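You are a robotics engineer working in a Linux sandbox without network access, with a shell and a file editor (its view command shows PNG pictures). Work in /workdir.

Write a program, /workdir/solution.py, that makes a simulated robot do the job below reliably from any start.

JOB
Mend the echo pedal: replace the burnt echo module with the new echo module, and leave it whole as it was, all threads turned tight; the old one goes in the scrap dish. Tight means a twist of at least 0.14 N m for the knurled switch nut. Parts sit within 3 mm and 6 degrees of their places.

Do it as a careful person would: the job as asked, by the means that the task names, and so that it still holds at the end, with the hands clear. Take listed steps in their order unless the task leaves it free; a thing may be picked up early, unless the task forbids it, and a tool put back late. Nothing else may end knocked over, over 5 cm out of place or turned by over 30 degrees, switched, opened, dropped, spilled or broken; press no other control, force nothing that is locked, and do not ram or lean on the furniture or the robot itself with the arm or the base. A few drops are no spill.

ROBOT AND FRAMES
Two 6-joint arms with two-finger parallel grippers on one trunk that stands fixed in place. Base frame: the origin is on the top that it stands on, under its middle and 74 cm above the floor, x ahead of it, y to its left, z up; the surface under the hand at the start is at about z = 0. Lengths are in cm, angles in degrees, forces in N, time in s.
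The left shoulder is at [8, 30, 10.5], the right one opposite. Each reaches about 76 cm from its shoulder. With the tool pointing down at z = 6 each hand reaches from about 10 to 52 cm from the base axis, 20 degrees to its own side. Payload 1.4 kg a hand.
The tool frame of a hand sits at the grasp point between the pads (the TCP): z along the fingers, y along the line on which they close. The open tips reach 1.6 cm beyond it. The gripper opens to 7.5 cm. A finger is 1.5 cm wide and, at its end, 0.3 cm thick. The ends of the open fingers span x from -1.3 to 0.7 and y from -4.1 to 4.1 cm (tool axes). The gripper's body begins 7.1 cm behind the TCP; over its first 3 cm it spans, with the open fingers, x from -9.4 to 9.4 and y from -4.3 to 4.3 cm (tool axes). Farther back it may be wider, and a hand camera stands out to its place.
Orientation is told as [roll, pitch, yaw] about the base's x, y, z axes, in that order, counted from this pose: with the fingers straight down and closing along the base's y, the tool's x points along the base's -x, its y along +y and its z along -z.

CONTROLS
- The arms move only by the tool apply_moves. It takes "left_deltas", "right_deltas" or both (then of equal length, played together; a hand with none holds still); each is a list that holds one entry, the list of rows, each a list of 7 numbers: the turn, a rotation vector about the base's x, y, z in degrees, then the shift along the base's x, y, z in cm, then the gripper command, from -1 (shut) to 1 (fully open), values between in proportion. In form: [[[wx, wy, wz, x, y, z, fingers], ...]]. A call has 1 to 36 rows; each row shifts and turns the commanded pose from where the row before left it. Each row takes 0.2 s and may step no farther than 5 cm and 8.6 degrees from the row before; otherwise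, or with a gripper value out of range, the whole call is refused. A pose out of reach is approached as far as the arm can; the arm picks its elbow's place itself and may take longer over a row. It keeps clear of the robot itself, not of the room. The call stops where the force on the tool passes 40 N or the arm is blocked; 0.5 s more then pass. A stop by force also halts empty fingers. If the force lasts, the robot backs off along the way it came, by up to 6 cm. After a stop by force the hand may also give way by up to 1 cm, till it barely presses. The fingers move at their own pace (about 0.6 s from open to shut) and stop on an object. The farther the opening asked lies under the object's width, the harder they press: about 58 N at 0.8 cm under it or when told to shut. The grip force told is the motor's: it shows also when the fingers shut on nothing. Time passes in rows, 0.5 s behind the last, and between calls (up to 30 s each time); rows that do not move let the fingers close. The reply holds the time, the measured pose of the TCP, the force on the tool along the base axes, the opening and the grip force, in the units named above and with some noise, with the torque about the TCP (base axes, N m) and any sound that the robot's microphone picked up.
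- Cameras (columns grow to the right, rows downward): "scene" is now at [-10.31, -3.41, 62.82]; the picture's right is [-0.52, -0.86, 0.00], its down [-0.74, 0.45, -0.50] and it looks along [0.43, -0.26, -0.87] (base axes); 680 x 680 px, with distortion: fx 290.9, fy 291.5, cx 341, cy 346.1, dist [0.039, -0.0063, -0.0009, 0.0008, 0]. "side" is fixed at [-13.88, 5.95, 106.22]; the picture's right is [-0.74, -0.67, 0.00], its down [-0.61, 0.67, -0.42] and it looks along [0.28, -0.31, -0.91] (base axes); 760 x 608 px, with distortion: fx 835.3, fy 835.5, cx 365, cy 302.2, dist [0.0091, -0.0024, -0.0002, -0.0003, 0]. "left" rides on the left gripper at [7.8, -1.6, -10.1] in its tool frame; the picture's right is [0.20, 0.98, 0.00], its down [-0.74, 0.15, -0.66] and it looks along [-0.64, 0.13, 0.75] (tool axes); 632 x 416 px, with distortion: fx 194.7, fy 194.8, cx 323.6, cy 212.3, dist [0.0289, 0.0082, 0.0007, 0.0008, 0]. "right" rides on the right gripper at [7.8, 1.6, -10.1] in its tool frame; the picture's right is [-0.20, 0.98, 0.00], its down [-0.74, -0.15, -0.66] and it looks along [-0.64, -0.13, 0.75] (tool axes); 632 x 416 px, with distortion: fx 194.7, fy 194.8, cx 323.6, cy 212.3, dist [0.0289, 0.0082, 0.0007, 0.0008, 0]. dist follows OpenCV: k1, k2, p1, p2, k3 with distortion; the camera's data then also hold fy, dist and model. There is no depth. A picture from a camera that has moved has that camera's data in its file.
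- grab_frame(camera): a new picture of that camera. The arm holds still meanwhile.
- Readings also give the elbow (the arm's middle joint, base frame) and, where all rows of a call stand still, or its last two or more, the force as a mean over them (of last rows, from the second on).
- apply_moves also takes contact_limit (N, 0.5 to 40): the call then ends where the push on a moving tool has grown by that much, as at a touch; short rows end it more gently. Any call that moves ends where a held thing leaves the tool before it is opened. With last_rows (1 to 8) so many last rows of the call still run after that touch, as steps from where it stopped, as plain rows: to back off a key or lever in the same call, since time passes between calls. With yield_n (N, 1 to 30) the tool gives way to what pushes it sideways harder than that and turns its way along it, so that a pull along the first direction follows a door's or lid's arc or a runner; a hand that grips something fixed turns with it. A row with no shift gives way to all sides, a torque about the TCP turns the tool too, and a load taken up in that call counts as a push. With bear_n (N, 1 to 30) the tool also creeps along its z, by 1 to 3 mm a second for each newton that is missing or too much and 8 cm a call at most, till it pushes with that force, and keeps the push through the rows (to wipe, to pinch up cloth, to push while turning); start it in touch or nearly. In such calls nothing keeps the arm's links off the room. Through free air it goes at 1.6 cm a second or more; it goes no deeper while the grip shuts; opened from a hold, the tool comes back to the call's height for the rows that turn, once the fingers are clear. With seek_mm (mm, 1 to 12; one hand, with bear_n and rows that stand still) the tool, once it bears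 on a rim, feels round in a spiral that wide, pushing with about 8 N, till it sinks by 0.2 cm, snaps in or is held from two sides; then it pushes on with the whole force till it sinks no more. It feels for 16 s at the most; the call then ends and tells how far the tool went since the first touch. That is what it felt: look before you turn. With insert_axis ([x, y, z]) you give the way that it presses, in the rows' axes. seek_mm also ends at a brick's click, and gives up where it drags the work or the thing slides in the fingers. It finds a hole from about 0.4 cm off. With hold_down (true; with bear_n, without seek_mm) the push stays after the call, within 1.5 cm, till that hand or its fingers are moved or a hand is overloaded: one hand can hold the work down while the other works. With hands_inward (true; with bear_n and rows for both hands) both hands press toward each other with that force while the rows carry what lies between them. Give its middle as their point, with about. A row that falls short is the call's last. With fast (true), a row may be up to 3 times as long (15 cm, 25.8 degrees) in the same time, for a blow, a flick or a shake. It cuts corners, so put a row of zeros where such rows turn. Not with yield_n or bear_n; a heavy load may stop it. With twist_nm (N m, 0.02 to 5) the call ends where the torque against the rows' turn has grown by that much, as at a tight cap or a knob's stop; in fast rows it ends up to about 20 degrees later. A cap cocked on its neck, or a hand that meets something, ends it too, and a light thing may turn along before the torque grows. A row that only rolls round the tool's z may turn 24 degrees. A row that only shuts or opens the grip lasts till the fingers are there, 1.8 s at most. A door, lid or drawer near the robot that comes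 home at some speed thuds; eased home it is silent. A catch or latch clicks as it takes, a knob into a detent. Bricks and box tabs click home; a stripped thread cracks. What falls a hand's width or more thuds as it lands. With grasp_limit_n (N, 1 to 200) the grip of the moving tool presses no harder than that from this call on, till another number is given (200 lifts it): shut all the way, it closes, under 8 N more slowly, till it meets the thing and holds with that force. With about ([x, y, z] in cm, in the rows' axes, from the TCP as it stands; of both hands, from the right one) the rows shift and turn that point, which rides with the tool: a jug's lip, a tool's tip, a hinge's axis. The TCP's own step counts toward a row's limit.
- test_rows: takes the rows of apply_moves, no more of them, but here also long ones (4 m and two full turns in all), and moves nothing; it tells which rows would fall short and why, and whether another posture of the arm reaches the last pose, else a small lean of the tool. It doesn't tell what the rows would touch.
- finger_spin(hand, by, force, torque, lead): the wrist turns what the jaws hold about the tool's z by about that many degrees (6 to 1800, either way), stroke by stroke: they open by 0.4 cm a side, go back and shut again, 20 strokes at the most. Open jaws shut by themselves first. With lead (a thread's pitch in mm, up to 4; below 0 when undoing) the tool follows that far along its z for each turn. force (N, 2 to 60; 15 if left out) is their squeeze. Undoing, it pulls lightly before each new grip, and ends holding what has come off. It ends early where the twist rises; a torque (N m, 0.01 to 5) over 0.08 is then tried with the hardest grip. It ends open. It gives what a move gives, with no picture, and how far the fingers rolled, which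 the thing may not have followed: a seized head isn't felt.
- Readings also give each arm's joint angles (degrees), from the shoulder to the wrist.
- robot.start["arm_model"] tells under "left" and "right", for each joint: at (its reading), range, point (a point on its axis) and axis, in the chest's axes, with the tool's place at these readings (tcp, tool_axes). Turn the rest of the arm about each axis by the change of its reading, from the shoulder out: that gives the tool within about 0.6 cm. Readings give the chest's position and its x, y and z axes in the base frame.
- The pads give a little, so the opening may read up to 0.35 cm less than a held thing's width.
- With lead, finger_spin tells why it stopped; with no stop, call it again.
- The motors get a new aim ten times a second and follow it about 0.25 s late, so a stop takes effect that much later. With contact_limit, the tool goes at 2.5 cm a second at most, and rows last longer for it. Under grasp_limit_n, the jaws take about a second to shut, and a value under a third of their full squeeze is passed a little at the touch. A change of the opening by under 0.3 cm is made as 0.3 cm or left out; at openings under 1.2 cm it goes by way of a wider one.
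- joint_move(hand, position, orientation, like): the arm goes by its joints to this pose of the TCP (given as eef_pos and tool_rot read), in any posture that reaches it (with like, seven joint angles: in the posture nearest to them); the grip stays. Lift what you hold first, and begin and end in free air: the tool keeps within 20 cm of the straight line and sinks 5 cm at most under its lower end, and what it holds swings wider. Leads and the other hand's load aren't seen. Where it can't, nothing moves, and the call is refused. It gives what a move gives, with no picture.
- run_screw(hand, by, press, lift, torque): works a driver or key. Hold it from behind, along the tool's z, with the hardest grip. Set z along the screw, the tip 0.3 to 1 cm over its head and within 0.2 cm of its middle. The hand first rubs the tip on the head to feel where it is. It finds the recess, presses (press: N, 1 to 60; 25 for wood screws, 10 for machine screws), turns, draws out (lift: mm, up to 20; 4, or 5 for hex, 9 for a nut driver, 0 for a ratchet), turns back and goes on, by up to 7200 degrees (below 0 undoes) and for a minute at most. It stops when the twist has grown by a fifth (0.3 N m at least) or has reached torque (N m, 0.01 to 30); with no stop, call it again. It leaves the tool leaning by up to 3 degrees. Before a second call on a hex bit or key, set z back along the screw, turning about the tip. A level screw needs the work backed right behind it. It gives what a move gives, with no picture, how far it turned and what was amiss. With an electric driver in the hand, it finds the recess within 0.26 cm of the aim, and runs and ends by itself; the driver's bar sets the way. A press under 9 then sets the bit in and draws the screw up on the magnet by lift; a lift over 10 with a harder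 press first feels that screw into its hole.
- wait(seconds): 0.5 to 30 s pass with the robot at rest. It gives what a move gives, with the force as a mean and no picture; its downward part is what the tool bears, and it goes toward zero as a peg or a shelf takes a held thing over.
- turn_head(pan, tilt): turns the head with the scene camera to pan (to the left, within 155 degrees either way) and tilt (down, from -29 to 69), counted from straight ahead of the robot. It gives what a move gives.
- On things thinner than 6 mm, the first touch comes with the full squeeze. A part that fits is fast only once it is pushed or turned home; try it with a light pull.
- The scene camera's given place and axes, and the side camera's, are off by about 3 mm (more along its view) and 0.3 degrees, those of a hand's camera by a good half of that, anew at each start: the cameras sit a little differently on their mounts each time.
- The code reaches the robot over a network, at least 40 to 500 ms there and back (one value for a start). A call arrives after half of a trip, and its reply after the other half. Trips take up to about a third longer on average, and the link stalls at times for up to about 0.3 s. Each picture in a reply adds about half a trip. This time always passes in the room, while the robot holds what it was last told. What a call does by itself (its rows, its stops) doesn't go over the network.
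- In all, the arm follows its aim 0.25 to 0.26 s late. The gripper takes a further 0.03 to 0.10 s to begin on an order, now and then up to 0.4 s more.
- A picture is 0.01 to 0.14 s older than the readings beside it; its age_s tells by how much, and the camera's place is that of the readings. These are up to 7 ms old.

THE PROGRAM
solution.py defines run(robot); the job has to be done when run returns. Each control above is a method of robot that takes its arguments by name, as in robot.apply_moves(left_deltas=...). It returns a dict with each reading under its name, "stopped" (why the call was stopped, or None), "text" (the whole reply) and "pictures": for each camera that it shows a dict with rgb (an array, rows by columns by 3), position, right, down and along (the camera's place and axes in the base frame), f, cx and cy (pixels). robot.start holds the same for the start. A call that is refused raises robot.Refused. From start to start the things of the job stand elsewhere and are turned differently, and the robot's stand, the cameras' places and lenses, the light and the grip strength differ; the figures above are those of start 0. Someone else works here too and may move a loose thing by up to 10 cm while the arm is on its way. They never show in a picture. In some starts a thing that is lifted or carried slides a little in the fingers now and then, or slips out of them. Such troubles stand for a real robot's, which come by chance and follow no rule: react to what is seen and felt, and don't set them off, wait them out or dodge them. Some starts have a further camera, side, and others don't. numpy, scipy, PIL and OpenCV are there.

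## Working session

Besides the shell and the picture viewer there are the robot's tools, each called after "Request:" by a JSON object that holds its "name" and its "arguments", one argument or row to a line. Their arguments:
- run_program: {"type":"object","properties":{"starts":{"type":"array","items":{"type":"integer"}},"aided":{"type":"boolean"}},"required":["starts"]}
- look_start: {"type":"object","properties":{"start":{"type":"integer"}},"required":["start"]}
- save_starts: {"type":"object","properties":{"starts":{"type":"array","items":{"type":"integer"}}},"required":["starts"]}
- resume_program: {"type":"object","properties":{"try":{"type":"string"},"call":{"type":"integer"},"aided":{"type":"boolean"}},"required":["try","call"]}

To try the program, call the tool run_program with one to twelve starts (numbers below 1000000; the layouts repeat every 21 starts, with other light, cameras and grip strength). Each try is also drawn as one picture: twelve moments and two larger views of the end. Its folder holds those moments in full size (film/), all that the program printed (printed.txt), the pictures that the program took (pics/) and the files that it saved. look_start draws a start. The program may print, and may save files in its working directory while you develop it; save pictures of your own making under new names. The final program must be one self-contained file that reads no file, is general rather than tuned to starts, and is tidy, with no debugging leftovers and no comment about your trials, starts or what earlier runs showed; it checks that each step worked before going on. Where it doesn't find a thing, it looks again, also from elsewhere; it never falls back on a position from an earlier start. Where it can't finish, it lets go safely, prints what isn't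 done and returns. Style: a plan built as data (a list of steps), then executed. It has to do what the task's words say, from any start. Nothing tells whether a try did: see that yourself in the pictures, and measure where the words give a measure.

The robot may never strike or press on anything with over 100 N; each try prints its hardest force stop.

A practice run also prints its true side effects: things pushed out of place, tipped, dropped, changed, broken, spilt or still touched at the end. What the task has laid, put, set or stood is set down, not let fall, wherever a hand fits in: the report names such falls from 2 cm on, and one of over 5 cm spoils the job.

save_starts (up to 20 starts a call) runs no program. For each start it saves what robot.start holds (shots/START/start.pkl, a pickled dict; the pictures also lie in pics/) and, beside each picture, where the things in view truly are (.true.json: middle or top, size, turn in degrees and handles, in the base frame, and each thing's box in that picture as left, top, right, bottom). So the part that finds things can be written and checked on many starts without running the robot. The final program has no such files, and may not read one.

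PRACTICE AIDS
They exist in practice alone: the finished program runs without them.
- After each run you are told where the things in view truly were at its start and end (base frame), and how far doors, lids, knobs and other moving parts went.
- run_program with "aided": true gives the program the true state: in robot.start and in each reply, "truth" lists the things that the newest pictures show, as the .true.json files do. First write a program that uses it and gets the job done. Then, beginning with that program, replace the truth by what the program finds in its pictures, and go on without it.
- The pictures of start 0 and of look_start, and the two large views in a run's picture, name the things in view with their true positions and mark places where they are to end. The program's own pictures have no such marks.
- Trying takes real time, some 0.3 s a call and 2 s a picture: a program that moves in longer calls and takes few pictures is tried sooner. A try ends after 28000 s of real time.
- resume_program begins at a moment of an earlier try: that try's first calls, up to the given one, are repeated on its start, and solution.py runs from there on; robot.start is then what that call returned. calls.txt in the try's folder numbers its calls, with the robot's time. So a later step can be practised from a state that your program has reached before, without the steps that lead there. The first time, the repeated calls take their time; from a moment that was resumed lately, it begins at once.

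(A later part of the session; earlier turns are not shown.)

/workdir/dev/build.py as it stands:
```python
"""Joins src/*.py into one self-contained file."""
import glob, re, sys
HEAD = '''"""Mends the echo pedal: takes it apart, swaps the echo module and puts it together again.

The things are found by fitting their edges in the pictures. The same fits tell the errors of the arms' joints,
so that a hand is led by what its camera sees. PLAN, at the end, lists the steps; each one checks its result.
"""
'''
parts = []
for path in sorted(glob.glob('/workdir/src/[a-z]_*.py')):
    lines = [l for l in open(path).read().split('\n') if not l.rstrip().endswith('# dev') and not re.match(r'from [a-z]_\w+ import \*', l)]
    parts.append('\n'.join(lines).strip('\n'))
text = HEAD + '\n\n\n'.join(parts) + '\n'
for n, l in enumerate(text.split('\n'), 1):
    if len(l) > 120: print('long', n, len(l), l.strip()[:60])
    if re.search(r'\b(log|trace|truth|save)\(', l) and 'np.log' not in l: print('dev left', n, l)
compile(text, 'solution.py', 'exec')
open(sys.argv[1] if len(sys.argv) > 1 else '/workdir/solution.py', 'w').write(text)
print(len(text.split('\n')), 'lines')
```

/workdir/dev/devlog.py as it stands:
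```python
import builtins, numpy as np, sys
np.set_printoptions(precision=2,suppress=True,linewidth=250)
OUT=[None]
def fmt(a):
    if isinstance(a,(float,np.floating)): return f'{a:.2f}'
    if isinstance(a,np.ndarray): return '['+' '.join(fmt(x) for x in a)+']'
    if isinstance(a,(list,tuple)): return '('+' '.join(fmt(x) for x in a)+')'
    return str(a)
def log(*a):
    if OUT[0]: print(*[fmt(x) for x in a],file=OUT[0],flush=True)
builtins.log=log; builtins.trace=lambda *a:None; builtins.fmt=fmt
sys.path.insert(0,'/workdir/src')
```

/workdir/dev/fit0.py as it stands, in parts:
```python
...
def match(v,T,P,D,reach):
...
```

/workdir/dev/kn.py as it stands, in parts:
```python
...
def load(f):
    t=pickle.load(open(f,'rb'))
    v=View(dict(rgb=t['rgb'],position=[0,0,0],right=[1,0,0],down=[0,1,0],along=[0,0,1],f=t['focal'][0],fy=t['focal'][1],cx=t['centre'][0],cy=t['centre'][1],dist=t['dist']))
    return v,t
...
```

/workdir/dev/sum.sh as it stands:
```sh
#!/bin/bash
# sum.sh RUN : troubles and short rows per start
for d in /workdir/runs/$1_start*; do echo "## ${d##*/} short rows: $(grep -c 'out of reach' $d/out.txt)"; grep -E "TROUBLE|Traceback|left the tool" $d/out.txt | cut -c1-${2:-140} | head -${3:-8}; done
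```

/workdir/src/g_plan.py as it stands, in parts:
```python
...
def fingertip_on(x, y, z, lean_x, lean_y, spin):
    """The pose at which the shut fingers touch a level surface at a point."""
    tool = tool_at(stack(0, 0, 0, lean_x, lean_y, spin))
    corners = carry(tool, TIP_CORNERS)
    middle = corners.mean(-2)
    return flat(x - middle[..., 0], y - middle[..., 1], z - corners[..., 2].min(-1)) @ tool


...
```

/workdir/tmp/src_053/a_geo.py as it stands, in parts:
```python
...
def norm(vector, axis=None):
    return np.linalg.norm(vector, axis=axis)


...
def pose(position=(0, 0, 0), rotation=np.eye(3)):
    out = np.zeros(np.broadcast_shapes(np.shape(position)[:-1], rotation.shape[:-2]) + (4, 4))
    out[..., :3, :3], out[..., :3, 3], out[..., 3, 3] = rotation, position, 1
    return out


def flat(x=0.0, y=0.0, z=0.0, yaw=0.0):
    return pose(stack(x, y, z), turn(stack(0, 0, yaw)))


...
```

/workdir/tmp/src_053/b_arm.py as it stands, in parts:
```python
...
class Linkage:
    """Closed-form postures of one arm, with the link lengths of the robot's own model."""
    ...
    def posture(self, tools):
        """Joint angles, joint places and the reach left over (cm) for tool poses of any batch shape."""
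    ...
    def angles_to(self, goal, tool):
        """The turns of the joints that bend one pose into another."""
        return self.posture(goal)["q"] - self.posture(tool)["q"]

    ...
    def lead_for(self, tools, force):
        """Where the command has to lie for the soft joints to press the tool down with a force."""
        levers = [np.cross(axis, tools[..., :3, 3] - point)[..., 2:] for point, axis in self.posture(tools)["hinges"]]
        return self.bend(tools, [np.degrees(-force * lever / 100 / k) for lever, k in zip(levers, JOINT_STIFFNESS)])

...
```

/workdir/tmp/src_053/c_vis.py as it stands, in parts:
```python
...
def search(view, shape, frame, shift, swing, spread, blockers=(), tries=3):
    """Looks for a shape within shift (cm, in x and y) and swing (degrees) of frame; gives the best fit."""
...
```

Request:
{"name": "run_program", "arguments": {
  "starts": [147,149,154,163,152,155],
  "aided": true
}}

```text
start 147: the program ran to its end; ended at 1393 s after 863 calls; force stops 0; side effects: none; picture: runs/054_start147/film.png
truly, at the start (base frame, cm): echo pedal base middle [23.1, -24.9, 2.7], turned -75.0 degrees; echo pedal cover middle [23.1, -24.9, 2.2], turned -75.0 degrees; new echo module middle [13.5, -3.0, 1.3], turned -99.0 degrees; knurled switch nut middle [24.7, -31.0, 4.1], turned -75.0 degrees; pedal knob middle [21.5, -18.9, 4.6], turned -75.0 degrees; pedal knob middle [22.3, -22.0, 4.6], turned -75.0 degrees; pedal knob middle [23.1, -25.1, 4.6], turned -75.0 degrees; scrap dish top [14.4, -46.0, 0.4], turned -113.0 degrees; patch lead middle [34.7, 30.9, 0.7]; power plug middle [46.7, 28.8, 0.9], turned -90.0 degrees; power plug middle [46.7, 32.8, 0.9], turned -90.0 degrees; power plug middle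 [46.7, 25.6, 0.9], turned -90.0 degrees; patch lead middle [34.7, 23.7, 0.7]; power plug middle [46.7, 36.0, 0.9], turned -90.0 degrees; patch lead tray middle [31.2, 30.8, 0.5], turned -90.0 degrees; patch lead middle [34.7, 38.1, 0.7]
truly, at the end (base frame, cm): echo pedal base middle [22.8, -25.0, 2.7], turned -74.0 degrees; echo pedal cover middle [22.8, -25.0, 2.2], turned -74.0 degrees; new echo module middle [23.7, -28.0, 2.1], turned -74.0 degrees; knurled switch nut middle [24.6, -31.1, 4.1], turned 2.0 degrees; pedal knob middle [21.1, -19.0, 4.6], turned -72.0 degrees; pedal knob middle [22.0, -22.1, 4.6], turned -76.0 degrees; pedal knob middle [22.9, -25.2, 4.6], turned -75.0 degrees; burnt echo module middle [14.4, -46.3, 1.3], turned -148.0 degrees; scrap dish top [14.5, -45.9, 0.4], turned -113.0 degrees; patch plug middle [24.8, 40.0, 1.1], turned -90.0 degrees; scrap dish middle [14.5, -45.9, 0.7], turned -113.0 degrees; patch plug middle [24.8, 36.0, 1.1], turned -90.0 degrees; patch plug middle [24.8, 32.8, 1.1], turned -90.0 degrees; patch lead middle [34.7, 38.1, 0.7]; patch plug middle [24.8, 28.8, 1.1], turned -90.0 degrees; patch lead tray middle [31.2, 30.8, 0.5], turned -90.0 degrees
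unscrew: the left hand was stopped in row 11 (left hand): the arm was blocked (hand on something outside); the commanded pose is now the measured one
plug_in: the new module has been moved
done 1392.9

start 149: the program ran to its end; ended at 1718 s after 945 calls; force stops 0; side effects: none; picture: runs/054_start149/film.png
truly, at the start (base frame, cm): echo pedal base middle [19.8, 11.9, 2.7], turned -31.0 degrees; echo pedal cover middle [19.8, 11.9, 2.2], turned -31.0 degrees; new echo module middle [18.6, 34.6, 1.3], turned -90.0 degrees; knurled switch nut middle [25.2, 8.7, 4.1], turned -31.0 degrees; pedal knob middle [14.4, 15.1, 4.6], turned -31.0 degrees; pedal knob middle [17.2, 13.4, 4.6], turned -31.0 degrees; pedal knob middle [19.9, 11.8, 4.6], turned -31.0 degrees; scrap dish top [14.9, -11.0, 0.4], turned -68.0 degrees; blue tour t-shirt middle [34.1, -43.7, 4.6], its own corners (two of the hem, then the upper outer ends) [[38.4, -33.8, 0.2], [36.5, -37.0, 0.2], [30.2, -34.0, 3.1], [31.5, -34.1, 0.4]], the middle of its top edge [32.0, -49.5, 7.9], 12% lying open; spares dish middle [19.0, 34.6, 0.7], turned -90.0 degrees; echo pedal leaflet middle [41.2, 4.0, 13.3], turned -95.0 degrees; patch plug middle [24.8, 56.6, 1.1], turned -90.0 degrees; masking tape roll middle [68.0, -28.0, 1.0], turned -90.0 degrees; patch lead middle [34.7, 58.7, 0.7]; scrap dish middle [14.9, -11.0, 0.7], turned -68.0 degrees; patch plug middle [24.8, 60.6, 1.1], turned -90.0 degrees
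truly, at the end (base frame, cm): echo pedal base middle [19.9, 11.6, 2.7], turned -28.0 degrees; echo pedal cover middle [20.0, 11.5, 2.1], turned -29.0 degrees; new echo module middle [22.7, 10.1, 2.1], turned -28.0 degrees; knurled switch nut middle [25.5, 8.6, 4.1], turned -98.0 degrees; pedal knob middle [14.5, 14.5, 4.6], turned -28.0 degrees; pedal knob middle [17.3, 13.0, 4.6], turned -28.0 degrees; pedal knob middle [20.1, 11.5, 4.6], turned -28.0 degrees; burnt echo module middle [15.0, -11.2, 1.3], turned -4.0 degrees; scrap dish top [14.9, -11.0, 0.4], turned -68.0 degrees; spares dish middle [19.0, 34.6, 0.7], turned -90.0 degrees; blue tour t-shirt middle [34.1, -43.7, 4.6], its own corners (two of the hem, then the upper outer ends) [[38.4, -33.8, 0.2], [36.5, -37.0, 0.2], [30.2, -34.0, 3.1], [31.5, -34.1, 0.4]], the middle of its top edge [32.0, -49.5, 7.9], 12% lying open; patch plug middle [24.8, 63.8, 1.1], turned -90.0 degrees; patch lead middle [34.7, 58.7, 0.7]; patch plug middle [24.8, 67.8, 1.1], turned -90.0 degrees; patch lead tray middle [31.2, 65.8, 0.5], turned -90.0 degrees; power plug middle [46.7, 56.6, 0.9], turned -90.0 degrees
done 1717.4

start 154: the program ran to its end; ended at 1714 s after 933 calls; force stops 0; side effects: none; picture: runs/054_start154/film.png
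truly, at the start (base frame, cm): echo pedal base middle [13.7, 13.1, 2.7], turned -94.0 degrees; echo pedal cover middle [13.7, 13.1, 2.2], turned -94.0 degrees; new echo module middle [16.1, 40.4, 1.3], turned -79.0 degrees; knurled switch nut middle [13.3, 6.8, 4.1], turned -94.0 degrees; pedal knob middle [14.2, 19.3, 4.6], turned -94.0 degrees; pedal knob middle [13.9, 16.1, 4.6], turned -94.0 degrees; pedal knob middle [13.7, 12.9, 4.6], turned -94.0 degrees; scrap dish top [14.1, -8.7, 0.4], turned -74.0 degrees; blue tour t-shirt middle [34.1, -38.7, 4.6], its own corners (two of the hem, then the upper outer ends) [[38.4, -28.8, 0.2], [36.5, -32.0, 0.2], [30.2, -29.0, 3.1], [31.5, -29.1, 0.4]], the middle of its top edge [32.0, -44.5, 7.9], 12% lying open; spares dish middle [16.5, 40.4, 0.7], turned -79.0 degrees; echo pedal leaflet middle [42.6, 8.9, 13.3], turned -98.0 degrees; masking tape roll middle [68.0, -23.0, 1.0], turned -90.0 degrees; copper wire spool middle [69.5, -44.0, 2.5], turned -70.0 degrees; patch plug middle [24.8, 61.6, 1.1], turned -90.0 degrees; scrap dish middle [14.1, -8.7, 0.7], turned -74.0 degrees; patch lead middle [34.7, 63.7, 0.7]
truly, at the end (base frame, cm): echo pedal base middle [13.7, 12.9, 2.7], turned -95.0 degrees; echo pedal cover middle [13.7, 12.9, 2.2], turned -96.0 degrees; knurled switch nut middle [13.1, 6.7, 4.1], turned 86.0 degrees; pedal knob middle [14.2, 19.1, 4.6], turned -98.0 degrees; pedal knob middle [13.9, 15.9, 4.6], turned -94.0 degrees; pedal knob middle [13.6, 12.7, 4.6], turned -94.0 degrees; burnt echo module middle [14.3, -9.0, 1.3], turned -69.0 degrees; scrap dish top [14.1, -8.7, 0.4], turned -74.0 degrees; spares dish middle [16.5, 40.4, 0.7], turned -79.0 degrees; blue tour t-shirt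 middle [34.1, -38.7, 4.6], its own corners (two of the hem, then the upper outer ends) [[38.4, -28.8, 0.2], [36.5, -32.0, 0.2], [30.2, -29.0, 3.1], [31.5, -29.1, 0.4]], the middle of its top edge [32.0, -44.5, 7.8], 12% lying open; patch plug middle [24.8, 61.6, 1.1], turned -90.0 degrees; patch plug middle [24.8, 65.6, 1.1], turned -90.0 degrees; patch lead middle [34.7, 63.7, 0.7]; patch lead tray middle [31.2, 70.8, 0.5], turned -90.0 degrees; power plug middle [46.7, 61.6, 0.9], turned -90.0 degrees; power plug middle [46.7, 65.6, 0.9], turned -90.0 degrees
pull_off: the fingers did not get hold of the burnt module
done 1713.5

start 163: the program ran to its end; ended at 1469 s after 953 calls; force stops 0; side effects: none; picture: runs/054_start163/film.png
truly, at the start (base frame, cm): echo pedal base middle [21.7, 16.0, 2.7], turned -122.0 degrees; echo pedal cover middle [21.7, 16.0, 2.2], turned -122.0 degrees; new echo module middle [18.2, 40.4, 1.3], turned -113.0 degrees; knurled switch nut middle [18.4, 10.7, 4.1], turned -122.0 degrees; pedal knob middle [25.0, 21.3, 4.6], turned -122.0 degrees; pedal knob middle [23.3, 18.6, 4.6], turned -122.0 degrees; pedal knob middle [21.6, 15.8, 4.6], turned -122.0 degrees; scrap dish top [19.3, -11.1, 0.4], turned -120.0 degrees; blue tour t-shirt middle [34.1, -38.7, 4.6], its own corners (two of the hem, then the upper outer ends) [[38.4, -28.8, 0.2], [36.5, -32.0, 0.2], [30.2, -29.0, 3.1], [31.5, -29.1, 0.4]], the middle of its top edge [32.0, -44.5, 7.9], 12% lying open; echo pedal leaflet middle [43.1, 18.6, 13.3], turned -99.0 degrees; spares dish middle [18.6, 40.2, 0.7], turned -113.0 degrees; scrap dish middle [19.3, -11.1, 0.7], turned -120.0 degrees; masking tape roll middle [68.0, -23.0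, 1.0], turned -90.0 degrees; copper wire spool middle [69.5, -44.0, 2.5], turned -70.0 degrees; patch plug middle [24.8, 61.6, 1.1], turned -90.0 degrees; patch lead middle [34.7, 63.7, 0.7]
truly, at the end (base frame, cm): echo pedal base middle [21.8, 16.2, 2.7], turned -123.0 degrees; echo pedal cover middle [21.8, 16.2, 2.2], turned -123.0 degrees; new echo module middle [20.1, 13.6, 2.1], turned -123.0 degrees; knurled switch nut middle [18.4, 10.9, 4.1], turned -80.0 degrees; pedal knob middle [25.1, 21.4, 4.6], turned -121.0 degrees; pedal knob middle [23.4, 18.7, 4.6], turned -123.0 degrees; pedal knob middle [21.7, 16.0, 4.6], turned -121.0 degrees; burnt echo module middle [19.6, -11.3, 1.3], turned 60.0 degrees; scrap dish top [19.5, -11.1, 0.4], turned -119.0 degrees; spares dish middle [18.6, 40.2, 0.7], turned -113.0 degrees; blue tour t-shirt middle [34.1, -38.7, 4.5], its own corners (two of the hem, then the upper outer ends) [[38.4, -28.8, 0.2], [36.5, -32.0, 0.2], [30.2, -29.0, 3.0], [31.5, -29.1, 0.4]], the middle of its top edge [31.8, -45.1, 7.4], 13% lying open; patch plug middle [24.8, 61.6, 1.1], turned -90.0 degrees; patch lead middle [34.7, 63.7, 0.7]; patch lead tray middle [31.2, 70.8, 0.5], turned -90.0 degrees; patch lead middle [34.7, 70.9, 0.7]; power plug middle [46.7, 61.6, 0.9], turned -90.0 degrees
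check_pointer: the knob 1 is turned by 9 degrees
done 1469.0

start 152: the program ran to its end; ended at 1570 s after 895 calls; force stops 0; side effects: none; picture: runs/054_start152/film.png
truly, at the start (base frame, cm): echo pedal base middle [23.9, -15.9, 2.7], turned -112.0 degrees; echo pedal cover middle [23.9, -15.9, 2.2], turned -112.0 degrees; new echo module middle [18.5, 0.7, 1.3], turned -97.0 degrees; knurled switch nut middle [21.5, -21.7, 4.1], turned -112.0 degrees; pedal knob middle [26.3, -10.2, 4.6], turned -112.0 degrees; pedal knob middle [25.0, -13.1, 4.6], turned -112.0 degrees; pedal knob middle [23.8, -16.1, 4.6], turned -112.0 degrees; scrap dish top [16.4, -45.5, 0.4], turned -83.0 degrees; patch lead middle [34.7, 30.9, 0.7]; power plug middle [46.7, 28.8, 0.9], turned -90.0 degrees; power plug middle [46.7, 32.8, 0.9], turned -90.0 degrees; patch lead middle [34.7, 23.7, 0.7]; power plug middle [46.7, 25.6, 0.9], turned -90.0 degrees; patch lead tray middle [31.2, 30.8, 0.5], turned -90.0 degrees; echo pedal leaflet middle [43.8, -23.8, 13.3], turned -94.0 degrees; power plug middle [46.7, 36.0, 0.9], turned -90.0 degrees
truly, at the end (base frame, cm): echo pedal base middle [24.2, -16.6, 2.7], turned -113.0 degrees; echo pedal cover middle [24.2, -16.7, 2.1], turned -113.0 degrees; new echo module middle [23.0, -19.4, 2.1], turned -113.0 degrees; knurled switch nut middle [21.7, -22.4, 4.1], turned -120.0 degrees; pedal knob middle [26.6, -10.9, 4.6], turned -113.0 degrees; pedal knob middle [25.4, -13.8, 4.6], turned -113.0 degrees; pedal knob middle [24.1, -16.7, 4.6], turned -113.0 degrees; burnt echo module middle [16.6, -46.1, 1.3], turned -47.0 degrees; scrap dish top [16.3, -45.6, 0.4], turned -83.0 degrees;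 scrap dish middle [16.3, -45.6, 0.7], turned -83.0 degrees; patch plug middle [24.8, 40.0, 1.1], turned -90.0 degrees; patch plug middle [24.8, 36.0, 1.1], turned -90.0 degrees; patch plug middle [24.8, 32.8, 1.1], turned -90.0 degrees; patch plug middle [24.8, 28.8, 1.1], turned -90.0 degrees; patch lead middle [34.7, 38.1, 0.7]; patch lead tray middle [31.2, 30.8, 0.5], turned -90.0 degrees
pull_off: the right hand did not get to its goal
pull_off: the left hand did not get to its goal
done 1569.8

start 155: the program ran to its end; ended at 1383 s after 890 calls; force stops 0; side effects: none; picture: runs/054_start155/film.png
truly, at the start (base frame, cm): echo pedal base middle [24.3, -7.7, 2.7], turned -77.0 degrees; echo pedal cover middle [24.3, -7.6, 2.2], turned -77.0 degrees; new echo module middle [14.2, 10.8, 1.3], turned -95.0 degrees; knurled switch nut middle [25.8, -13.8, 4.1], turned -77.0 degrees; pedal knob middle [22.9, -1.6, 4.6], turned -77.0 degrees; pedal knob middle [23.6, -4.7, 4.6], turned -77.0 degrees; pedal knob middle [24.4, -7.8, 4.6], turned -77.0 degrees; scrap dish top [22.5, -40.2, 0.4], turned -106.0 degrees; patch lead middle [34.7, 33.7, 0.7]; power plug middle [46.7, 31.6, 0.9], turned -90.0 degrees; power plug middle [46.7, 35.6, 0.9], turned -90.0 degrees; power plug middle [46.7, 38.8, 0.9], turned -90.0 degrees; patch lead middle [34.7, 40.9, 0.7]; patch plug middle [24.8, 31.6, 1.1], turned -90.0 degrees; patch lead tray middle [31.2, 40.8, 0.5], turned -90.0 degrees; power plug middle [46.7, 42.8, 0.9], turned -90.0 degrees
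truly, at the end (base frame, cm): echo pedal base middle [24.0, -7.2, 2.7], turned -74.0 degrees; echo pedal cover middle [24.0, -7.2, 2.1], turned -74.0 degrees; new echo module middle [24.8, -10.2, 2.1], turned -73.0 degrees; knurled switch nut middle [25.7, -13.3, 4.1], turned 22.0 degrees; pedal knob middle [22.2, -1.3, 4.6], turned -72.0 degrees; pedal knob middle [23.1, -4.4, 4.6], turned -74.0 degrees; pedal knob middle [24.0, -7.4, 4.6], turned -75.0 degrees; burnt echo module middle [22.0, -40.0, 1.3], turned 75.0 degrees; scrap dish top [22.5, -40.2, 0.4], turned -106.0 degrees; patch plug middle [24.8, 46.0, 1.1], turned -90.0 degrees; patch plug middle [24.8, 42.8, 1.1], turned -90.0 degrees; patch plug middle [24.8, 50.0, 1.1], turned -90.0 degrees; patch plug middle [24.8, 38.8, 1.1], turned -90.0 degrees; scrap dish middle [22.5, -40.2, 0.7], turned -106.0 degrees; patch plug middle [24.8, 35.6, 1.1], turned -90.0 degrees; patch lead tray middle [31.2, 40.8, 0.5], turned -90.0 degrees
done 1382.7
```

```bash
cd /workdir; head -5 solution.py; for d in runs/054_start*; do echo "## $d"; grep -B4 " askew " $d/out.txt | grep -E "askew|TRUTH seat|gauge|measure" | cut -c1-150 | awk '/TRUTH/{t=$0} /gauge/{g=$5} /askew/{match(t,/true \[[^]]*\]/); print $1, "askew", $3, substr(t,RSTART,RLENGTH), "gauge", g}'; done
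```

```text
import sys; sys.path.insert(0,'/workdir/dev')
import devrun
import i_run as M
def run(robot): devrun.play(robot,M,None,None)
## runs/054_start147
762 askew 0.50 true [-0.03 0.02 0.00 2.00] gauge 1.00
808 askew -2.50 true [0.00 0.03 0.00 -2.00] gauge 0.98
860 askew 0.00 true [0.02 0.04 0.00 -1.00] gauge 0.92
## runs/054_start149
836 askew 1.25 true [0.08 0.03 0.00 0.00] gauge 0.99
888 askew 1.00 true [0.06 0.02 0.00 0.00] gauge 1.00
941 askew 0.75 true [0.02 0.01 0.00 0.00] gauge 1.00
## runs/054_start152
789 askew 1.25 true [-0.01 0.07 0.00 0.00] gauge 1.00
844 askew 0.00 true [-0.04 0.01 0.00 0.00] gauge 1.00
891 askew 0.00 true [-0.07 -0.05 0.00 0.00] gauge 0.99
## runs/054_start154
828 askew -3.25 true [-0.02 0.06 0.00 -3.00] gauge 1.00
875 askew 0.75 true [0.00 -0.06 0.00 1.00] gauge 0.98
929 askew 1.75 true [0.01 -0.08 0.00 1.00] gauge 1.00
## runs/054_start155
770 askew 1.00 true [-0.03 0.02 0.00 2.00] gauge 0.99
830 askew 0.25 true [0.07 -0.09 0.00 0.00] gauge 1.00
886 askew -1.00 true [-0.01 -0.06 0.00 -1.00] gauge 1.00
## runs/054_start163
749 askew 9.00 true [0.05 -0.06 0.00 9.00] gauge 0.99
835 askew 1.00 true [0.05 -0.06 0.00 2.00] gauge 0.93
892 askew 0.50 true [0.04 -0.02 0.00 0.00] gauge 0.93
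949 askew 2.50 true [0.02 0.03 0.00 2.00] gauge 0.95
```

```bash
cd /workdir; bash dev/sum.sh 054; grep -n "TROUBLE" runs/054_start154/out.txt runs/054_start147/out.txt runs/054_start152/out.txt | cut -c1-160; cat dev/w.sh
```

```text
## 054_start147 short rows: 0
194 TROUBLE unscrew the left hand was stopped in row 11 (left hand): the arm was blocked (hand on something outside); the commanded pose is 
433 TROUBLE plug_in the new module has been moved
## 054_start149 short rows: 3
## 054_start152 short rows: 6
144 TROUBLE pull_off the right hand did not get to its goal
153 TROUBLE pull_off the left hand did not get to its goal
## 054_start154 short rows: 1
397 TROUBLE pull_off the fingers did not get hold of the burnt module
## 054_start155 short rows: 0
## 054_start163 short rows: 2
749 TROUBLE check_pointer the knob 1 is turned by 9 degrees
runs/054_start154/out.txt:376:397 TROUBLE pull_off the fingers did not get hold of the burnt module
runs/054_start147/out.txt:197:194 TROUBLE unscrew the left hand was stopped in row 11 (left hand): the arm was blocked (hand on something outside); the commande
runs/054_start147/out.txt:412:433 TROUBLE plug_in the new module has been moved
runs/054_start152/out.txt:170:144 TROUBLE pull_off the right hand did not get to its goal
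runs/054_start152/out.txt:186:153 TROUBLE pull_off the left hand did not get to its goal
#!/bin/bash
# w.sh RUN_START from to [exclude] [width]
f=/workdir/runs/${1%_*}_start${1#*_}/out.txt
awk -v a=$2 -v b=$3 '$1>=a && $1<=b' $f | grep -v -E " (${4:-route|STATE|mount|settled}) " | sed 's/abs err.*//; s/\(measure .*\]\) \[.*/\1/' | cut -c1-${5:-170}
```

```bash
cd /workdir; bash dev/w.sh 054_154 372 425 "route|STATE|mount" 200; echo ======; bash dev/w.sh 054_147 180 215 "route|STATE|mount" 200
```

```text
373 settled left [0.04 0.01 0.06 -0.07 -0.09 -0.04] lag [-0.42 -1.47 0.73 -0.63 0.56 -0.64]
374 measure left pedal 0.89 493 0.29 [-0.01 -0.08 0.02 -0.13 -0.03 -0.07]
376 settled left [-0.03 0.03 -0.07 0.12 0.21 -0.14] lag [-0.42 -1.02 0.82 -0.65 0.58 -0.34]
377 touch left [-0.07 0.01 0.42 0.37 0.48 -0.13] [0.80 -0.30 4.00]
378 holding left [-0.55 0.42 22.63] [0.27 -0.05 -0.08 0.62 -0.25 -0.16]
381 measure right pedal 0.82 456 0.38 [-0.21 0.08 0.16 -0.04 0.29 0.44]
385 settled right [0.02 -0.08 -0.05 -0.06 -0.14 -0.07] lag [-0.19 0.14 0.08 -0.36 1.23 -0.31]
386 measure right pedal 0.78 432 1.06 [0.04 0.09 -0.01 -0.11 -0.04 -0.16]
390 settled right [-0.04 0.07 0.09 0.19 -0.07 0.15] lag [-0.15 0.30 0.02 -0.53 1.05 -0.50]
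391 measure right pedal 0.75 390 0.75 [0.03 -0.03 0.05 0.01 0.07 -0.05]
395 settled right [0.03 0.02 0.13 0.15 -0.07 -0.11] lag [-0.32 -0.26 0.02 -0.15 1.35 -0.25]
396 shut burnt module 2.59 2.20
397 TROUBLE pull_off the fingers did not get hold of the burnt module
398 ease left [-3.87 0.42 3.46 0.67 11.37 2.60]
401 leaflet 0.92 175.00 0.60 [42.32 8.81 0.18]
401 spot spares dish ()
401 spot scrap dish ()
401 best right [-170.08 -18.87 -2.80 1.48 -27.00 -16.11 179.29] 9.15
405 measure left pedal 0.83 417 2.00 [0.00 -0.12 -0.12 -0.78 0.31 -0.15]
409 settled left [0.01 0.02 0.09 -0.09 0.02 -0.18] lag [-1.24 0.06 -0.82 0.70 1.00 -0.63]
410 measure left pedal 0.79 356 1.97 [0.05 -0.08 -0.00 -0.31 0.01 -0.21]
414 settled left [0.14 0.02 0.08 -0.21 -0.19 0.12] lag [-0.68 0.05 -0.81 0.76 0.66 -0.15]
415 touch left [0.14 0.01 0.53 -0.41 -0.07 0.12] [-1.20 0.40 2.90]
416 holding left [0.47 -1.20 19.78] [0.23 0.12 -0.11 0.26 -0.68 -0.19]
419 measure right pedal 0.72 443 0.30 [0.10 -0.08 -0.13 0.04 -0.12 -0.16]
419 measure right pedal 0.72 443 0.20 [0.11 -0.08 -0.13 0.05 -0.15 -0.14]
419 measure right pedal 0.71 443 0.25 [0.11 -0.07 -0.13 0.06 -0.08 -0.19]
421 settled right [0.04 -0.07 -0.03 -0.06 0.21 -0.20] lag [0.49 -0.55 2.15 -2.38 -0.14 0.39]
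422 measure right pedal 0.70 419 1.34 [0.01 -0.08 -0.05 -0.01 -0.16 0.06]
422 measure right pedal 0.70 418 0.33 [-0.02 -0.08 -0.06 -0.06 -0.19 0.12]
422 measure right pedal 0.70 418 0.28 [-0.02 -0.08 -0.07 -0.06 -0.25 0.12]
======
182 measure left knob 1 0.89 49 0.20 [0.09 0.00 0.15 0.06 -0.21 0.57]
182 pointer 0.78 1.25 0 0.99
183 leaflet 0.92 197.00 0.68 [42.63 -12.77 -0.07]
183 spot spares dish ((0.80 150.90 [14.56 -2.96 -0.70]))
183 spot scrap dish ()
183 == unscrew nut park nut
183 best right [-37.41 159.55 -7.10 -1.00 -12.73 -24.40 -91.58] 5.84
185 measure left pedal 0.95 270 2.21 [0.11 0.60 0.09 0.40 -0.33 0.37]
188 settled left [0.04 0.06 0.05 -0.06 -0.07 0.38] lag [0.57 0.27 -0.43 0.24 -1.37 0.09]
189 measure left pedal 0.94 262 0.05 [-0.03 -0.01 -0.00 0.00 -0.01 -0.02]
192 settled left [0.06 -0.03 0.06 0.05 -0.09 -0.07] lag [0.37 0.26 0.14 -0.16 -1.12 0.42]
193 touch left [0.04 -0.02 0.41 -0.19 -0.03 0.04] [0.10 0.00 2.30]
194    !! apply_moves (stopped in row 11 (left hand): the arm was blocked (hand on something outside); the commanded pose is now the measured one)
194 TROUBLE unscrew the left hand was stopped in row 11 (left hand): the arm was blocked (hand on something outside); the commanded pose is now the measured one
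196 leaflet 0.94 179.00 0.62 [42.65 -12.76 -0.06]
196 spot spares dish ((0.91 169.90 [14.65 -2.96 -0.83]))
196 spot scrap dish ()
196 best right [38.47 142.08 -7.10 0.88 1.30 -25.96 96.19] 6.13
198 measure left pedal 0.94 271 1.06 [-0.10 -0.17 -0.12 0.02 0.13 0.16]
202 settled left [-0.11 -0.00 -0.08 0.21 0.00 -0.24] lag [0.36 5.63 -12.55 10.41 -0.82 2.24]
203 measure left pedal 0.93 262 0.21 [-0.08 0.02 -0.10 0.04 0.11 0.01]
205 settled left [-0.03 0.06 0.01 -0.10 -0.08 0.09] lag [0.39 4.96 -11.34 9.64 -0.68 2.03]
206 touch left [0.03 -0.22 0.41 -0.44 -0.26 -0.09] [-0.40 1.60 2.30]
207 holding left [-0.85 -0.23 21.31] [-0.69 0.29 -0.87 1.99 1.41 -1.60]
209 measure right pedal 0.90 200 0.71 [0.01 0.01 -0.13 -0.34 0.00 0.23]
209 gauge nut 0.97 37.50 [-0.02 -0.01 0.11 0.01 -0.02 0.00] was 0.00
209    TRUTH seat nut believed [0.00 0.00 0.11 0.00 0.00 0.00] true [0.01 -0.03 -0.05 0.00] tilt 0 
211 measure right pedal 0.86 184 0.19 [-0.03 -0.08 -0.02 -0.12 -0.04 0.02]
211 gauge nut 0.67 31.20 [-0.00 -0.00 -0.06 0.01 -0.01 0.00] was 0.11
211    TRUTH seat nut believed [0.00 0.00 0.00 0.00 0.00 0.00] true [0.01 -0.03 -0.05 0.00] tilt 0 
213 settled right [-0.01 0.03 0.02 -0.10 0.05 0.09] lag [0.07 -0.04 0.27 -0.27 -0.18 0.17]
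214 shut nut 2.07 2.15
215 stroke 0.00 None [0.03 0.16 0.14 0.46 -0.21 -0.45] [1.60 2.40 2.90] [0.12 -0.13 -0.05] 2.07 back [0.02 -0.02]
```

```bash
cd /workdir; cat src/b_arm.py; grep -l "was blocked" runs/0[3-5]*/out.txt runs/0[3-5]*/printed.txt 2>/dev/null; grep -h "ease " runs/05[14]_*/out.txt | python -c "
import sys,re,numpy as np
L=[]
for l in sys.stdin:
    v=np.array(re.search(r'\[(.*)\]',l)[1].split(),float); L.append((np.linalg.norm(v[:3]),np.linalg.norm(v[3:])))
L=np.array(L); L=L[L[:,0]>3]; print(len(L)); print(np.round(L[np.argsort(-L[:,0])[:25]],1).tolist())"
```

```text
from a_geo import *

# ---------------------------------------------------------------- the arms

TIP = 1.6
FINGER_BEADS = ([(x, 0.12, 1.35, 0.27) for x in (0.45, -0.3)] + [(x, 0.2, 0.65, 0.33) for x in (0.38, -0.3, -0.95)]
                + [(x, 0.28, -0.25, 0.45) for x in (0.28, -0.65, -1.6)]
                + [(x, 0.38, -1.4, 0.65) for x in (0.1, -1.2, -2.4)]
                + [(-0.5, 0.6, -3.0, 1.1), (-0.9, 1.2, -4.7, 1.5), (-3.3, 0.6, -4.0, 1.3), (-8.2, 0.7, -6.8, 1.7),
                   (-5.6, 0.6, -5.4, 1.3)])
BODY_BEADS = ([(x, y, -7.6, 1.7) for x in (-7.8, -5.5, -3.2, -1.0) for y in (-2.7, 0, 2.7)]
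              + [(-4.4, 0, z, 3.1) for z in (-10.5, -13.5, -16.5)])
CAMERA_BEADS = [(7.8, -10.1, 2.0), (4.8, -11.2, 1.2), (2.0, -12.0, 1.2)]
LINK_BEADS = [("motor", "cross", 2, 3.5), ("wrist", "cross", 2, 4.0), ("elbow", "wrist", 6, 4.2),
              ("elbow", "shoulder", 4, 4.6)]
SLIM_BEADS = 22
HULL_TRIM = np.repeat([0.15, -0.45, 0.5, -0.45, 0.6, -0.4], [SLIM_BEADS, 8, 5, 15, 4, 10])
MAST_BEADS = [(0, 0, 2.4, 6.2)] + [(3.1 - 0.35 * z, 0, z, 2.7) for z in range(7, 40, 3)]
JOINT_STIFFNESS = np.array([80.0, 80.0, 80.0, 10.0, 10.0, 10.0])


class Linkage:
    """Closed-form postures of one arm, with the link lengths of the robot's own model."""

    def __init__(self, model, chest):
        used = [0, 1, 3, 4, 5, 6]
        points = carry(chest, np.array(model["point"])[used])
        axes = unit(np.array(model["axis"])[used] @ chest[:3, :3].T)
        tool = chest @ pose(model["tcp"], Rotation.from_matrix(np.array(model["tool_axes"]).T).as_matrix())
        cross = points[5] + axes[5] * dot(points[4] - points[5], axes[5])
        self.base = np.r_[points[0, :2], points[1, 2]]
        self.outward = np.sign(self.base[1])
        self.stand = np.array(MAST_BEADS + [(self.base[0] + 0.4, side * self.base[1] + y, 3.0, 4.0)
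                                            for side in (1, -1) for y in (-7.6, -3.8, 0, 3.8, 7.6)])
        self.lead = norm(points[1, :2] - points[0, :2])
        self.upper, self.fore, self.drop = norm(np.diff([*points[1:4], cross], axis=0), 1)
        self.cross = carry(inv(tool), cross)
        at = np.array(model["at"])[used]
        self.zero = np.zeros(6)
        self.zero[1:4] = at[1:4] - self.posture(tool)["q"][1:4]
        self.range = np.array(model["range"])[used]
        self.range[[0, 4]] -= np.array([np.mean(self.range[0]), 90.0])[:, None]

    def posture(self, tools):
        """Joint angles, joint places and the reach left over (cm) for tool poses of any batch shape."""
        x, z = tools[..., :3, 0], tools[..., :3, 2]
        cross = tools[..., :3, :3] @ self.cross + tools[..., :3, 3]
        out = unit((cross - self.base) * [1, 1, 0])
        side = np.cross(UP, out)
        down = unit(z - side * dot(z, side)[..., None])
        ahead = np.cross(down, side)
        shoulder, wrist = self.base + self.lead * out, cross - self.drop * down
        span = norm(wrist - shoulder, -1)
        a, b = self.upper, self.fore
        lean = np.arctan2(dot(wrist - shoulder, out), (wrist - shoulder)[..., 2])
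        lean = lean - np.arccos(np.clip((a * a + span ** 2 - b * b) / (2 * a * span), -1, 1))
        bend = np.arccos(np.clip((span ** 2 - a * a - b * b) / (2 * a * b), -1, 1))
        pitch = np.arctan2(dot(down, out), down[..., 2]) % (2 * np.pi) - lean - bend
        roll = np.arctan2(dot(np.cross(-ahead, x), z), dot(-ahead, x))
        q = np.degrees(np.stack([np.arctan2(out[..., 1], out[..., 0]), lean, bend, pitch,
                                 np.arcsin(np.clip(dot(z, side), -1, 1)), roll], -1)) + self.zero
        elbow = shoulder + a * (np.sin(lean)[..., None] * out + np.cos(lean)[..., None] * UP)
        hinges = [(self.base, UP), (shoulder, side), (elbow, side), (wrist, side), (cross, ahead), (cross, z)]
        return dict(q=q, shoulder=shoulder, elbow=elbow, wrist=wrist, cross=cross, motor=cross + 6.3 * ahead,
                    hinges=hinges, spare=a + b - span)

    def bend(self, tools, angles):
        """Where the tool goes when each joint turns by its angle."""
        for (point, axis), angle in reversed(list(zip(self.posture(tools)["hinges"], angles))):
            tools = pose(point, turn(axis * angle)) @ pose(-point) @ tools
        return tools

    def angles_to(self, goal, tool):
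        """The turns of the joints that bend one pose into another."""
        return self.posture(goal)["q"] - self.posture(tool)["q"]

    def jacobian(self, tool):
        """Tool step (as for nudge) per degree of each joint."""
        return np.column_stack([np.r_[np.radians(np.cross(axis, tool[:3, 3] - point)), axis]
                                for point, axis in self.posture(tool)["hinges"]])

    def lead_for(self, tools, force):
        """Where the command has to lie for the soft joints to press the tool down with a force."""
        levers = [np.cross(axis, tools[..., :3, 3] - point)[..., 2:] for point, axis in self.posture(tools)["hinges"]]
        return self.bend(tools, [np.degrees(-force * lever / 100 / k) for lever, k in zip(levers, JOINT_STIFFNESS)])

    def beads(self, tools, width):
        """The arm as spheres (x, y, z, radius), from the fingertips on."""
        joints = self.posture(tools)
        fingers = np.array([(x, sign * y, z, r) for x, y, z, r in FINGER_BEADS for sign in (1, -1)])
        fingers = fingers + np.multiply.outer(width / 2, np.sign(fingers) * [0, 1, 0, 0])
        camera = [(x, -0.205 * x * self.outward, z, r) for x, z, r in CAMERA_BEADS]
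        beads = [placed(tools, fingers), placed(tools, np.array(BODY_BEADS + camera))]
        for a, b, count, radius in LINK_BEADS:
            share = np.linspace(0, 1, count, endpoint=False)[:, None]
            places = joints[a][..., None, :] * (1 - share) + joints[b][..., None, :] * share
            beads.append(stack(*np.moveaxis(places, -1, 0), radius))
        return np.concatenate(beads, -2)

    def hull(self, tools, width):
        """The spheres by which the robot keeps its commands clear of itself."""
        return self.beads(tools, width) + np.outer(HULL_TRIM, [0, 0, 0, 1])

    def freedom(self, tools):
        """How far (about degrees) the arm is from the end of a joint or of its reach, and from the robot's body."""
        joints, hull = self.posture(tools), self.hull(tools, 3.0)
        ends = np.minimum(joints["q"] - self.range[:, 0], self.range[:, 1] - joints["q"])
        shoulder, upper = joints["shoulder"], joints["elbow"] - joints["shoulder"]
        own = [(shoulder, 5.3), (0.35 * shoulder + 0.65 * self.base - 4.3 * UP, 5.3)]
        own += [(shoulder + share * upper, 4.4) for share in (0.2, 0.4, 0.6)]
        own = np.stack([stack(*np.moveaxis(place, -1, 0), radius) for place, radius in own], -2)
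        body = np.minimum(bead_gap(hull[..., 20:-10, :], own), bead_gap(hull[..., :-4, :], self.stand))
        return np.minimum(np.minimum(ends.min(-1), 6 * joints["spare"] - 3), 6 * body)

    def coordinates(self, tool):
        """Place, lean and spin of the tool; blending these never turns the wrist through its stop."""
        axis = np.cross(-UP, tool[:3, 2])
        lean = unit(axis) * np.degrees(np.arctan2(norm(axis), -tool[2, 2]))
        heading = self.posture(tool)["q"][0]
        spin = heading + wrap(yaw_of(turn(-lean) @ tool[:3, :3] @ DOWN) - heading)
        return np.r_[tool[:3, 3], lean[:2], spin]


def tool_at(coordinates):
    x, y, z, a, b, spin = np.moveaxis(np.asarray(coordinates, float), -1, 0)
    return pose(stack(x, y, z), turn(stack(a, b, 0)) @ turn(stack(0, 0, spin)) @ DOWN)


def placed(frames, beads):
    return stack(*np.moveaxis(carry(frames, beads[..., :3]), -1, 0), beads[..., 3])


def bead_gap(a, b):
    """The least gap between two sets of spheres."""
    a, b = a.astype(np.float32), b.astype(np.float32)
    square = (dot(a[..., :3], a[..., :3])[..., :, None] + dot(b[..., :3], b[..., :3])[..., None, :]
              - 2 * a[..., :3] @ np.swapaxes(b[..., :3], -1, -2))
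    return (np.sqrt(np.maximum(square, 0)) - a[..., :, None, 3] - b[..., None, :, 3]).min((-1, -2))
runs/034_start8/out.txt
runs/041_start17/out.txt
runs/044_start42/out.txt
runs/046_start105/out.txt
runs/054_start147/out.txt
runs/034_start8/printed.txt
runs/041_start17/printed.txt
runs/044_start42/printed.txt
runs/045_start105/printed.txt
runs/046_start105/printed.txt
runs/053_start147/printed.txt
runs/054_start147/printed.txt
159
[[16.5, 31.8], [15.9, 27.6], [15.5, 29.1], [15.3, 28.5], [15.0, 30.1], [14.5, 25.8], [14.4, 27.5], [14.3, 29.1], [13.9, 28.3], [13.8, 28.3], [13.7, 26.3], [13.6, 24.8], [13.4, 24.6], [13.3, 26.2], [13.3, 25.5], [13.1, 26.3], [12.0, 22.6], [11.9, 25.0], [11.9, 22.8], [11.9, 22.0], [11.8, 21.8], [11.8, 24.0], [11.7, 24.1], [11.5, 24.6], [11.5, 22.5]]
```

```bash
cd /workdir; for r in 034_start8 041_start17 044_start42 046_start105; do echo "## $r"; grep -B7 "!!.*was blocked" runs/$r/out.txt | grep -E "best|touch|blocked|==" | cut -c1-130; done; ls runs/054_start147/ | head -30; sed -n 1,200p dev/devrun.py | grep -n "class\|def \|calls" 
```

```text
## 034_start8
632    !! apply_moves (left hand out of reach, approached as far as the arm can: row 1 (row 1: the arm would meet the other arm; s
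## 041_start17
309    !! apply_moves (stopped in row 1 (right hand): the arm was blocked (hand on something outside); the commanded pose is now t
## 044_start42
173 best right [-35.84 160.00 -7.10 0.82 -6.67 -24.74 -92.87] 4.36
183 touch left [-0.04 -0.23 0.62 -0.77 -0.22 -0.04] [0.90 -1.80 5.50]
184    !! apply_moves (stopped in row 11 (left hand): the arm was blocked (hand on something outside); the commanded pose is now t
682    !! apply_moves (stopped in row 11 (left hand): the arm was blocked (hand on something outside); the commanded pose is now t
## 046_start105
90 touch left [0.04 -0.22 0.36 -0.40 -0.03 0.01] [0.60 2.80 -0.30]
91 touch left [0.21 -0.26 0.65 -0.76 -0.16 0.12] [1.10 -3.70 3.90]
92    !! apply_moves (stopped in row 11 (left hand): the arm was blocked (hand on something outside); the commanded pose is now th
calls.txt
film
film.png
out.txt
pics
printed.txt
solution.py
state0.pkl
state133.pkl
state17.pkl
state183.pkl
state27.pkl
state351.pkl
state38.pkl
state382.pkl
state39.pkl
state430.pkl
state484.pkl
state526.pkl
state709.pkl
state763.pkl
state809.pkl
state861.pkl
state863.pkl
state91.pkl
tr
7:class Spy:
8:    def __init__(s,robot,start=None,n=0):
10:    def note(s,r):
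18:    def __getattr__(s,name):
19:        def call(**k):
26:def true_frame(spy,thing,near,M):
31:def setup(robot,M,resume=None):
34:    def lg(*a): print(spy.n,*[fmt(x) for x in a],file=out,flush=True)
37:    def trace(sight,thing,fit,bl):
41:    def truth(tag,part):
58:    def save(k):
65:def play(robot,M,plan=None,resume=None,upto=None,k0=None):
```

```bash
cd /workdir; cat > dev/t_block.py <<'E'
import sys,pickle,glob,re; sys.path[:0]=['/workdir/dev','/workdir/src']
import devlog
from g_plan import *
st=pickle.load(open('/workdir/runs/054_start147/state183.pkl','rb')); s=st['start']
chest=pose(s["chest position"],np.array(s["chest axes"],float).T)
L={h:Linkage(s['arm_model'][h],chest) for h in('left','right')}
for run in sorted(glob.glob('/workdir/runs/04[46]_*')+glob.glob('/workdir/runs/05[14]_*')):
    try: lines=open(run+'/out.txt').read().splitlines()
    except: continue
    states=sorted((int(re.search(r'state(\d+)',f)[1]),f) for f in glob.glob(run+'/state*.pkl'))
    best=None
    for l in lines:
        m=re.match(r'(\d+) best (\w+) \[(.*)\]',l)
        if m and len(m[3].split())==7: best=(int(m[1]),m[2],np.array(m[3].split(),float))
        elif m: best=None
        if best and (' holding ' in l or ('!!' in l and 'blocked' in l)):
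            mean=pickle.load(open([f for n,f in states if n<=best[0]][-1],'rb'))['mean']
            link=L['left' if best[1]=='right' else 'right']
            x,y,*lean=best[2][2:]
            hold=flat(*mean[26:28],0,mean[28])@fingertip_on(x,y,3.7,*lean)
            lead=link.lead_for(hold,23); g=gap(lead,hold)
            if norm(g[:3])>11.5 or 'blocked' in l: print(run[-12:],best[0],'BLOCK' if 'blocked' in l else 'ok   ',fmt(norm(g[:3])),fmt(norm(g[3:])),fmt(link.angles_to(lead,hold)),fmt(link.posture(hold)['q']))
            best=None
E
python dev/t_block.py | sort -k4 -n -r | head -40
```

```text
051_start146 177 ok    17.35 33.27 [0.00 7.51 6.09 19.07 5.66 3.19] [-72.59 19.04 111.51 14.31 -3.37 -102.69]
054_start152 39 ok    16.65 32.54 [0.00 7.01 6.03 18.87 -5.22 -3.28] [-73.11 13.15 118.67 12.96 1.75 98.69]
/044_start42 35 ok    16.56 30.65 [-0.00 8.09 5.76 15.32 11.24 2.79] [-60.60 32.43 93.63 22.44 -20.90 -96.82]
046_start105 79 BLOCK 16.27 30.74 [0.00 8.23 6.00 15.90 -2.49 -2.81] [-77.60 30.84 88.03 28.50 -6.66 72.85]
046_start105 94 ok    16.26 30.06 [0.00 8.13 5.77 14.83 10.35 2.87] [-61.76 32.87 90.59 26.21 -17.16 -92.11]
046_start105 427 ok    15.96 28.43 [0.00 8.64 5.60 12.16 11.78 2.38] [-62.05 44.38 70.01 40.62 -20.21 -91.92]
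051_start146 354 ok    15.78 29.59 [0.00 7.94 5.77 14.77 8.85 2.81] [-65.54 29.91 93.01 27.81 -11.78 -90.89]
054_start163 751 ok    15.27 29.29 [0.00 7.60 5.81 15.17 -5.81 -3.01] [61.98 24.38 99.04 24.94 3.22 75.07]
051_start145 33 ok    15.16 30.29 [-0.00 6.31 5.77 17.39 -7.84 -3.34] [52.76 7.22 126.71 10.97 10.21 89.57]
054_start147 382 ok    15.15 27.15 [0.00 8.30 5.54 12.09 10.48 3.60] [-61.91 39.41 78.34 29.45 -22.77 -48.19]
/044_start40 29 ok    15.07 30.26 [0.00 6.22 5.86 17.48 5.55 3.09] [70.51 4.78 126.80 15.74 -2.20 -96.12]
/044_start42 356 ok    14.89 26.86 [0.00 8.34 5.48 11.20 10.94 2.76] [-62.20 41.24 73.61 39.88 -17.84 -77.37]
051_start132 348 ok    14.76 30.48 [0.00 4.60 6.14 19.07 4.55 3.31] [-48.40 -20.78 149.77 15.73 0.39 -99.11]
054_start147 196 ok    14.67 27.97 [0.00 7.76 5.71 13.73 5.85 2.53] [-67.25 28.23 91.68 34.17 -1.87 -89.49]
/044_start42 535 ok    14.57 28.02 [0.00 7.77 5.75 13.89 -2.95 -2.51] [-78.20 27.73 91.00 35.29 -6.47 87.79]
046_start105 226 ok    14.53 27.70 [0.00 7.72 5.66 13.43 6.78 2.49] [-67.52 28.18 92.10 34.21 -4.54 -90.05]
051_start146 538 ok    14.42 28.18 [0.00 7.08 5.59 14.21 9.23 2.48] [-66.16 20.07 107.07 25.85 -12.50 -96.84]
/044_start42 173 BLOCK 14.37 27.62 [0.00 7.76 5.71 13.55 -3.31 -2.45] [-76.40 28.02 90.41 36.50 -5.51 89.39]
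054_start147 183 BLOCK 14.32 27.66 [0.00 7.81 5.73 13.49 -1.13 -2.40] [-76.10 28.65 88.79 37.44 -11.61 87.26]
/044_start42 185 ok    14.17 26.91 [0.00 7.69 5.56 12.53 8.00 2.46] [-66.15 29.36 90.51 35.40 -8.09 -86.75]
054_start147 39 ok    14.14 25.08 [0.00 8.05 5.17 9.13 13.49 3.58] [-58.59 41.53 76.47 35.15 -29.77 -57.38]
054_start163 32 ok    14.12 27.84 [0.00 6.87 5.42 13.62 -11.58 -2.58] [57.15 19.52 110.93 21.58 20.59 94.13]
054_start147 561 ok    14.04 26.38 [0.00 7.74 5.40 11.24 10.92 2.19] [-61.99 32.66 87.28 37.55 -16.63 -90.99]
046_start116 30 ok    14.00 28.38 [0.00 5.98 5.55 15.69 -9.48 -3.35] [58.92 5.81 128.34 12.12 15.50 82.72]
054_start155 168 ok    13.86 28.52 [0.00 5.51 5.83 16.48 -2.69 -2.94] [-67.66 -4.18 132.73 21.36 -6.89 93.80]
/044_start42 685 ok    13.82 26.12 [-0.00 7.66 5.40 11.28 10.16 2.23] [-63.60 31.34 88.48 37.67 -14.22 -89.36]
046_start116 665 ok    13.63 26.40 [0.00 7.27 5.58 13.15 5.86 2.42] [86.89 22.85 99.59 23.18 -11.41 -29.27]
051_start146 31 ok    13.58 26.07 [0.00 7.64 5.56 12.20 -4.82 -2.38] [-83.73 28.55 89.21 36.60 -0.51 73.11]
051_start130 179 ok    13.57 26.72 [0.00 6.96 5.56 13.29 6.71 2.51] [-64.60 18.87 105.35 30.22 -4.35 -88.08]
/044_start46 548 ok    13.56 27.09 [0.00 7.03 5.66 13.72 -0.48 -2.44] [-72.04 18.31 103.72 32.51 -13.45 87.70]
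/044_start46 371 ok    13.46 25.44 [0.00 7.55 5.31 10.60 10.72 2.54] [-58.52 31.05 89.28 36.28 -16.48 -79.30]
051_start130 394 ok    13.22 24.30 [0.00 7.86 5.21 9.14 10.75 2.58] [-59.67 37.52 77.94 42.44 -16.96 -69.99]
051_start115 203 ok    13.14 26.35 [0.00 6.49 5.54 13.51 6.05 2.72] [-60.29 12.66 113.28 25.85 -3.33 -75.17]
/044_start46 174 ok    13.12 25.81 [0.00 6.94 5.43 12.20 8.20 2.39] [-62.93 20.37 103.53 32.08 -8.56 -87.21]
046_start105 602 ok    13.11 24.67 [0.00 7.65 5.27 9.83 10.12 2.04] [-63.37 33.19 84.31 42.57 -13.57 -86.76]
054_start152 389 ok    13.06 25.12 [-0.00 7.24 5.05 9.17 -13.89 -1.64] [-83.85 30.28 93.58 37.43 25.59 95.22]
051_start141 165 ok    13.06 26.92 [-0.00 5.69 5.69 14.90 -2.27 -2.65] [-72.51 0.03 126.77 26.54 -8.33 94.66]
/044_start14 403 ok    13.05 23.09 [-0.00 8.13 5.02 7.07 12.03 2.45] [-61.36 45.75 64.11 51.39 -20.52 -67.77]
051_start132 73 ok    13.01 26.86 [-0.00 5.34 5.57 14.92 7.64 3.01] [73.90 -3.02 133.57 18.96 -8.35 -83.09]
/044_start14 28 ok    12.92 24.21 [0.00 7.62 5.22 9.45 10.12 2.44] [-62.05 33.56 83.76 40.91 -14.60 -73.56]
```

```bash
cd /workdir; python dev/build.py; python -c "import solution; print('ok')"; python -m pyflakes solution.py 2>/dev/null | head; awk 'length>120' solution.py | wc -l; grep -c "# dev" solution.py; cp solution.py tmp/solution_055.py; rm -rf tmp/src_055; cp -r src tmp/src_055
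```

```text
2176 lines
ok
0
0
```

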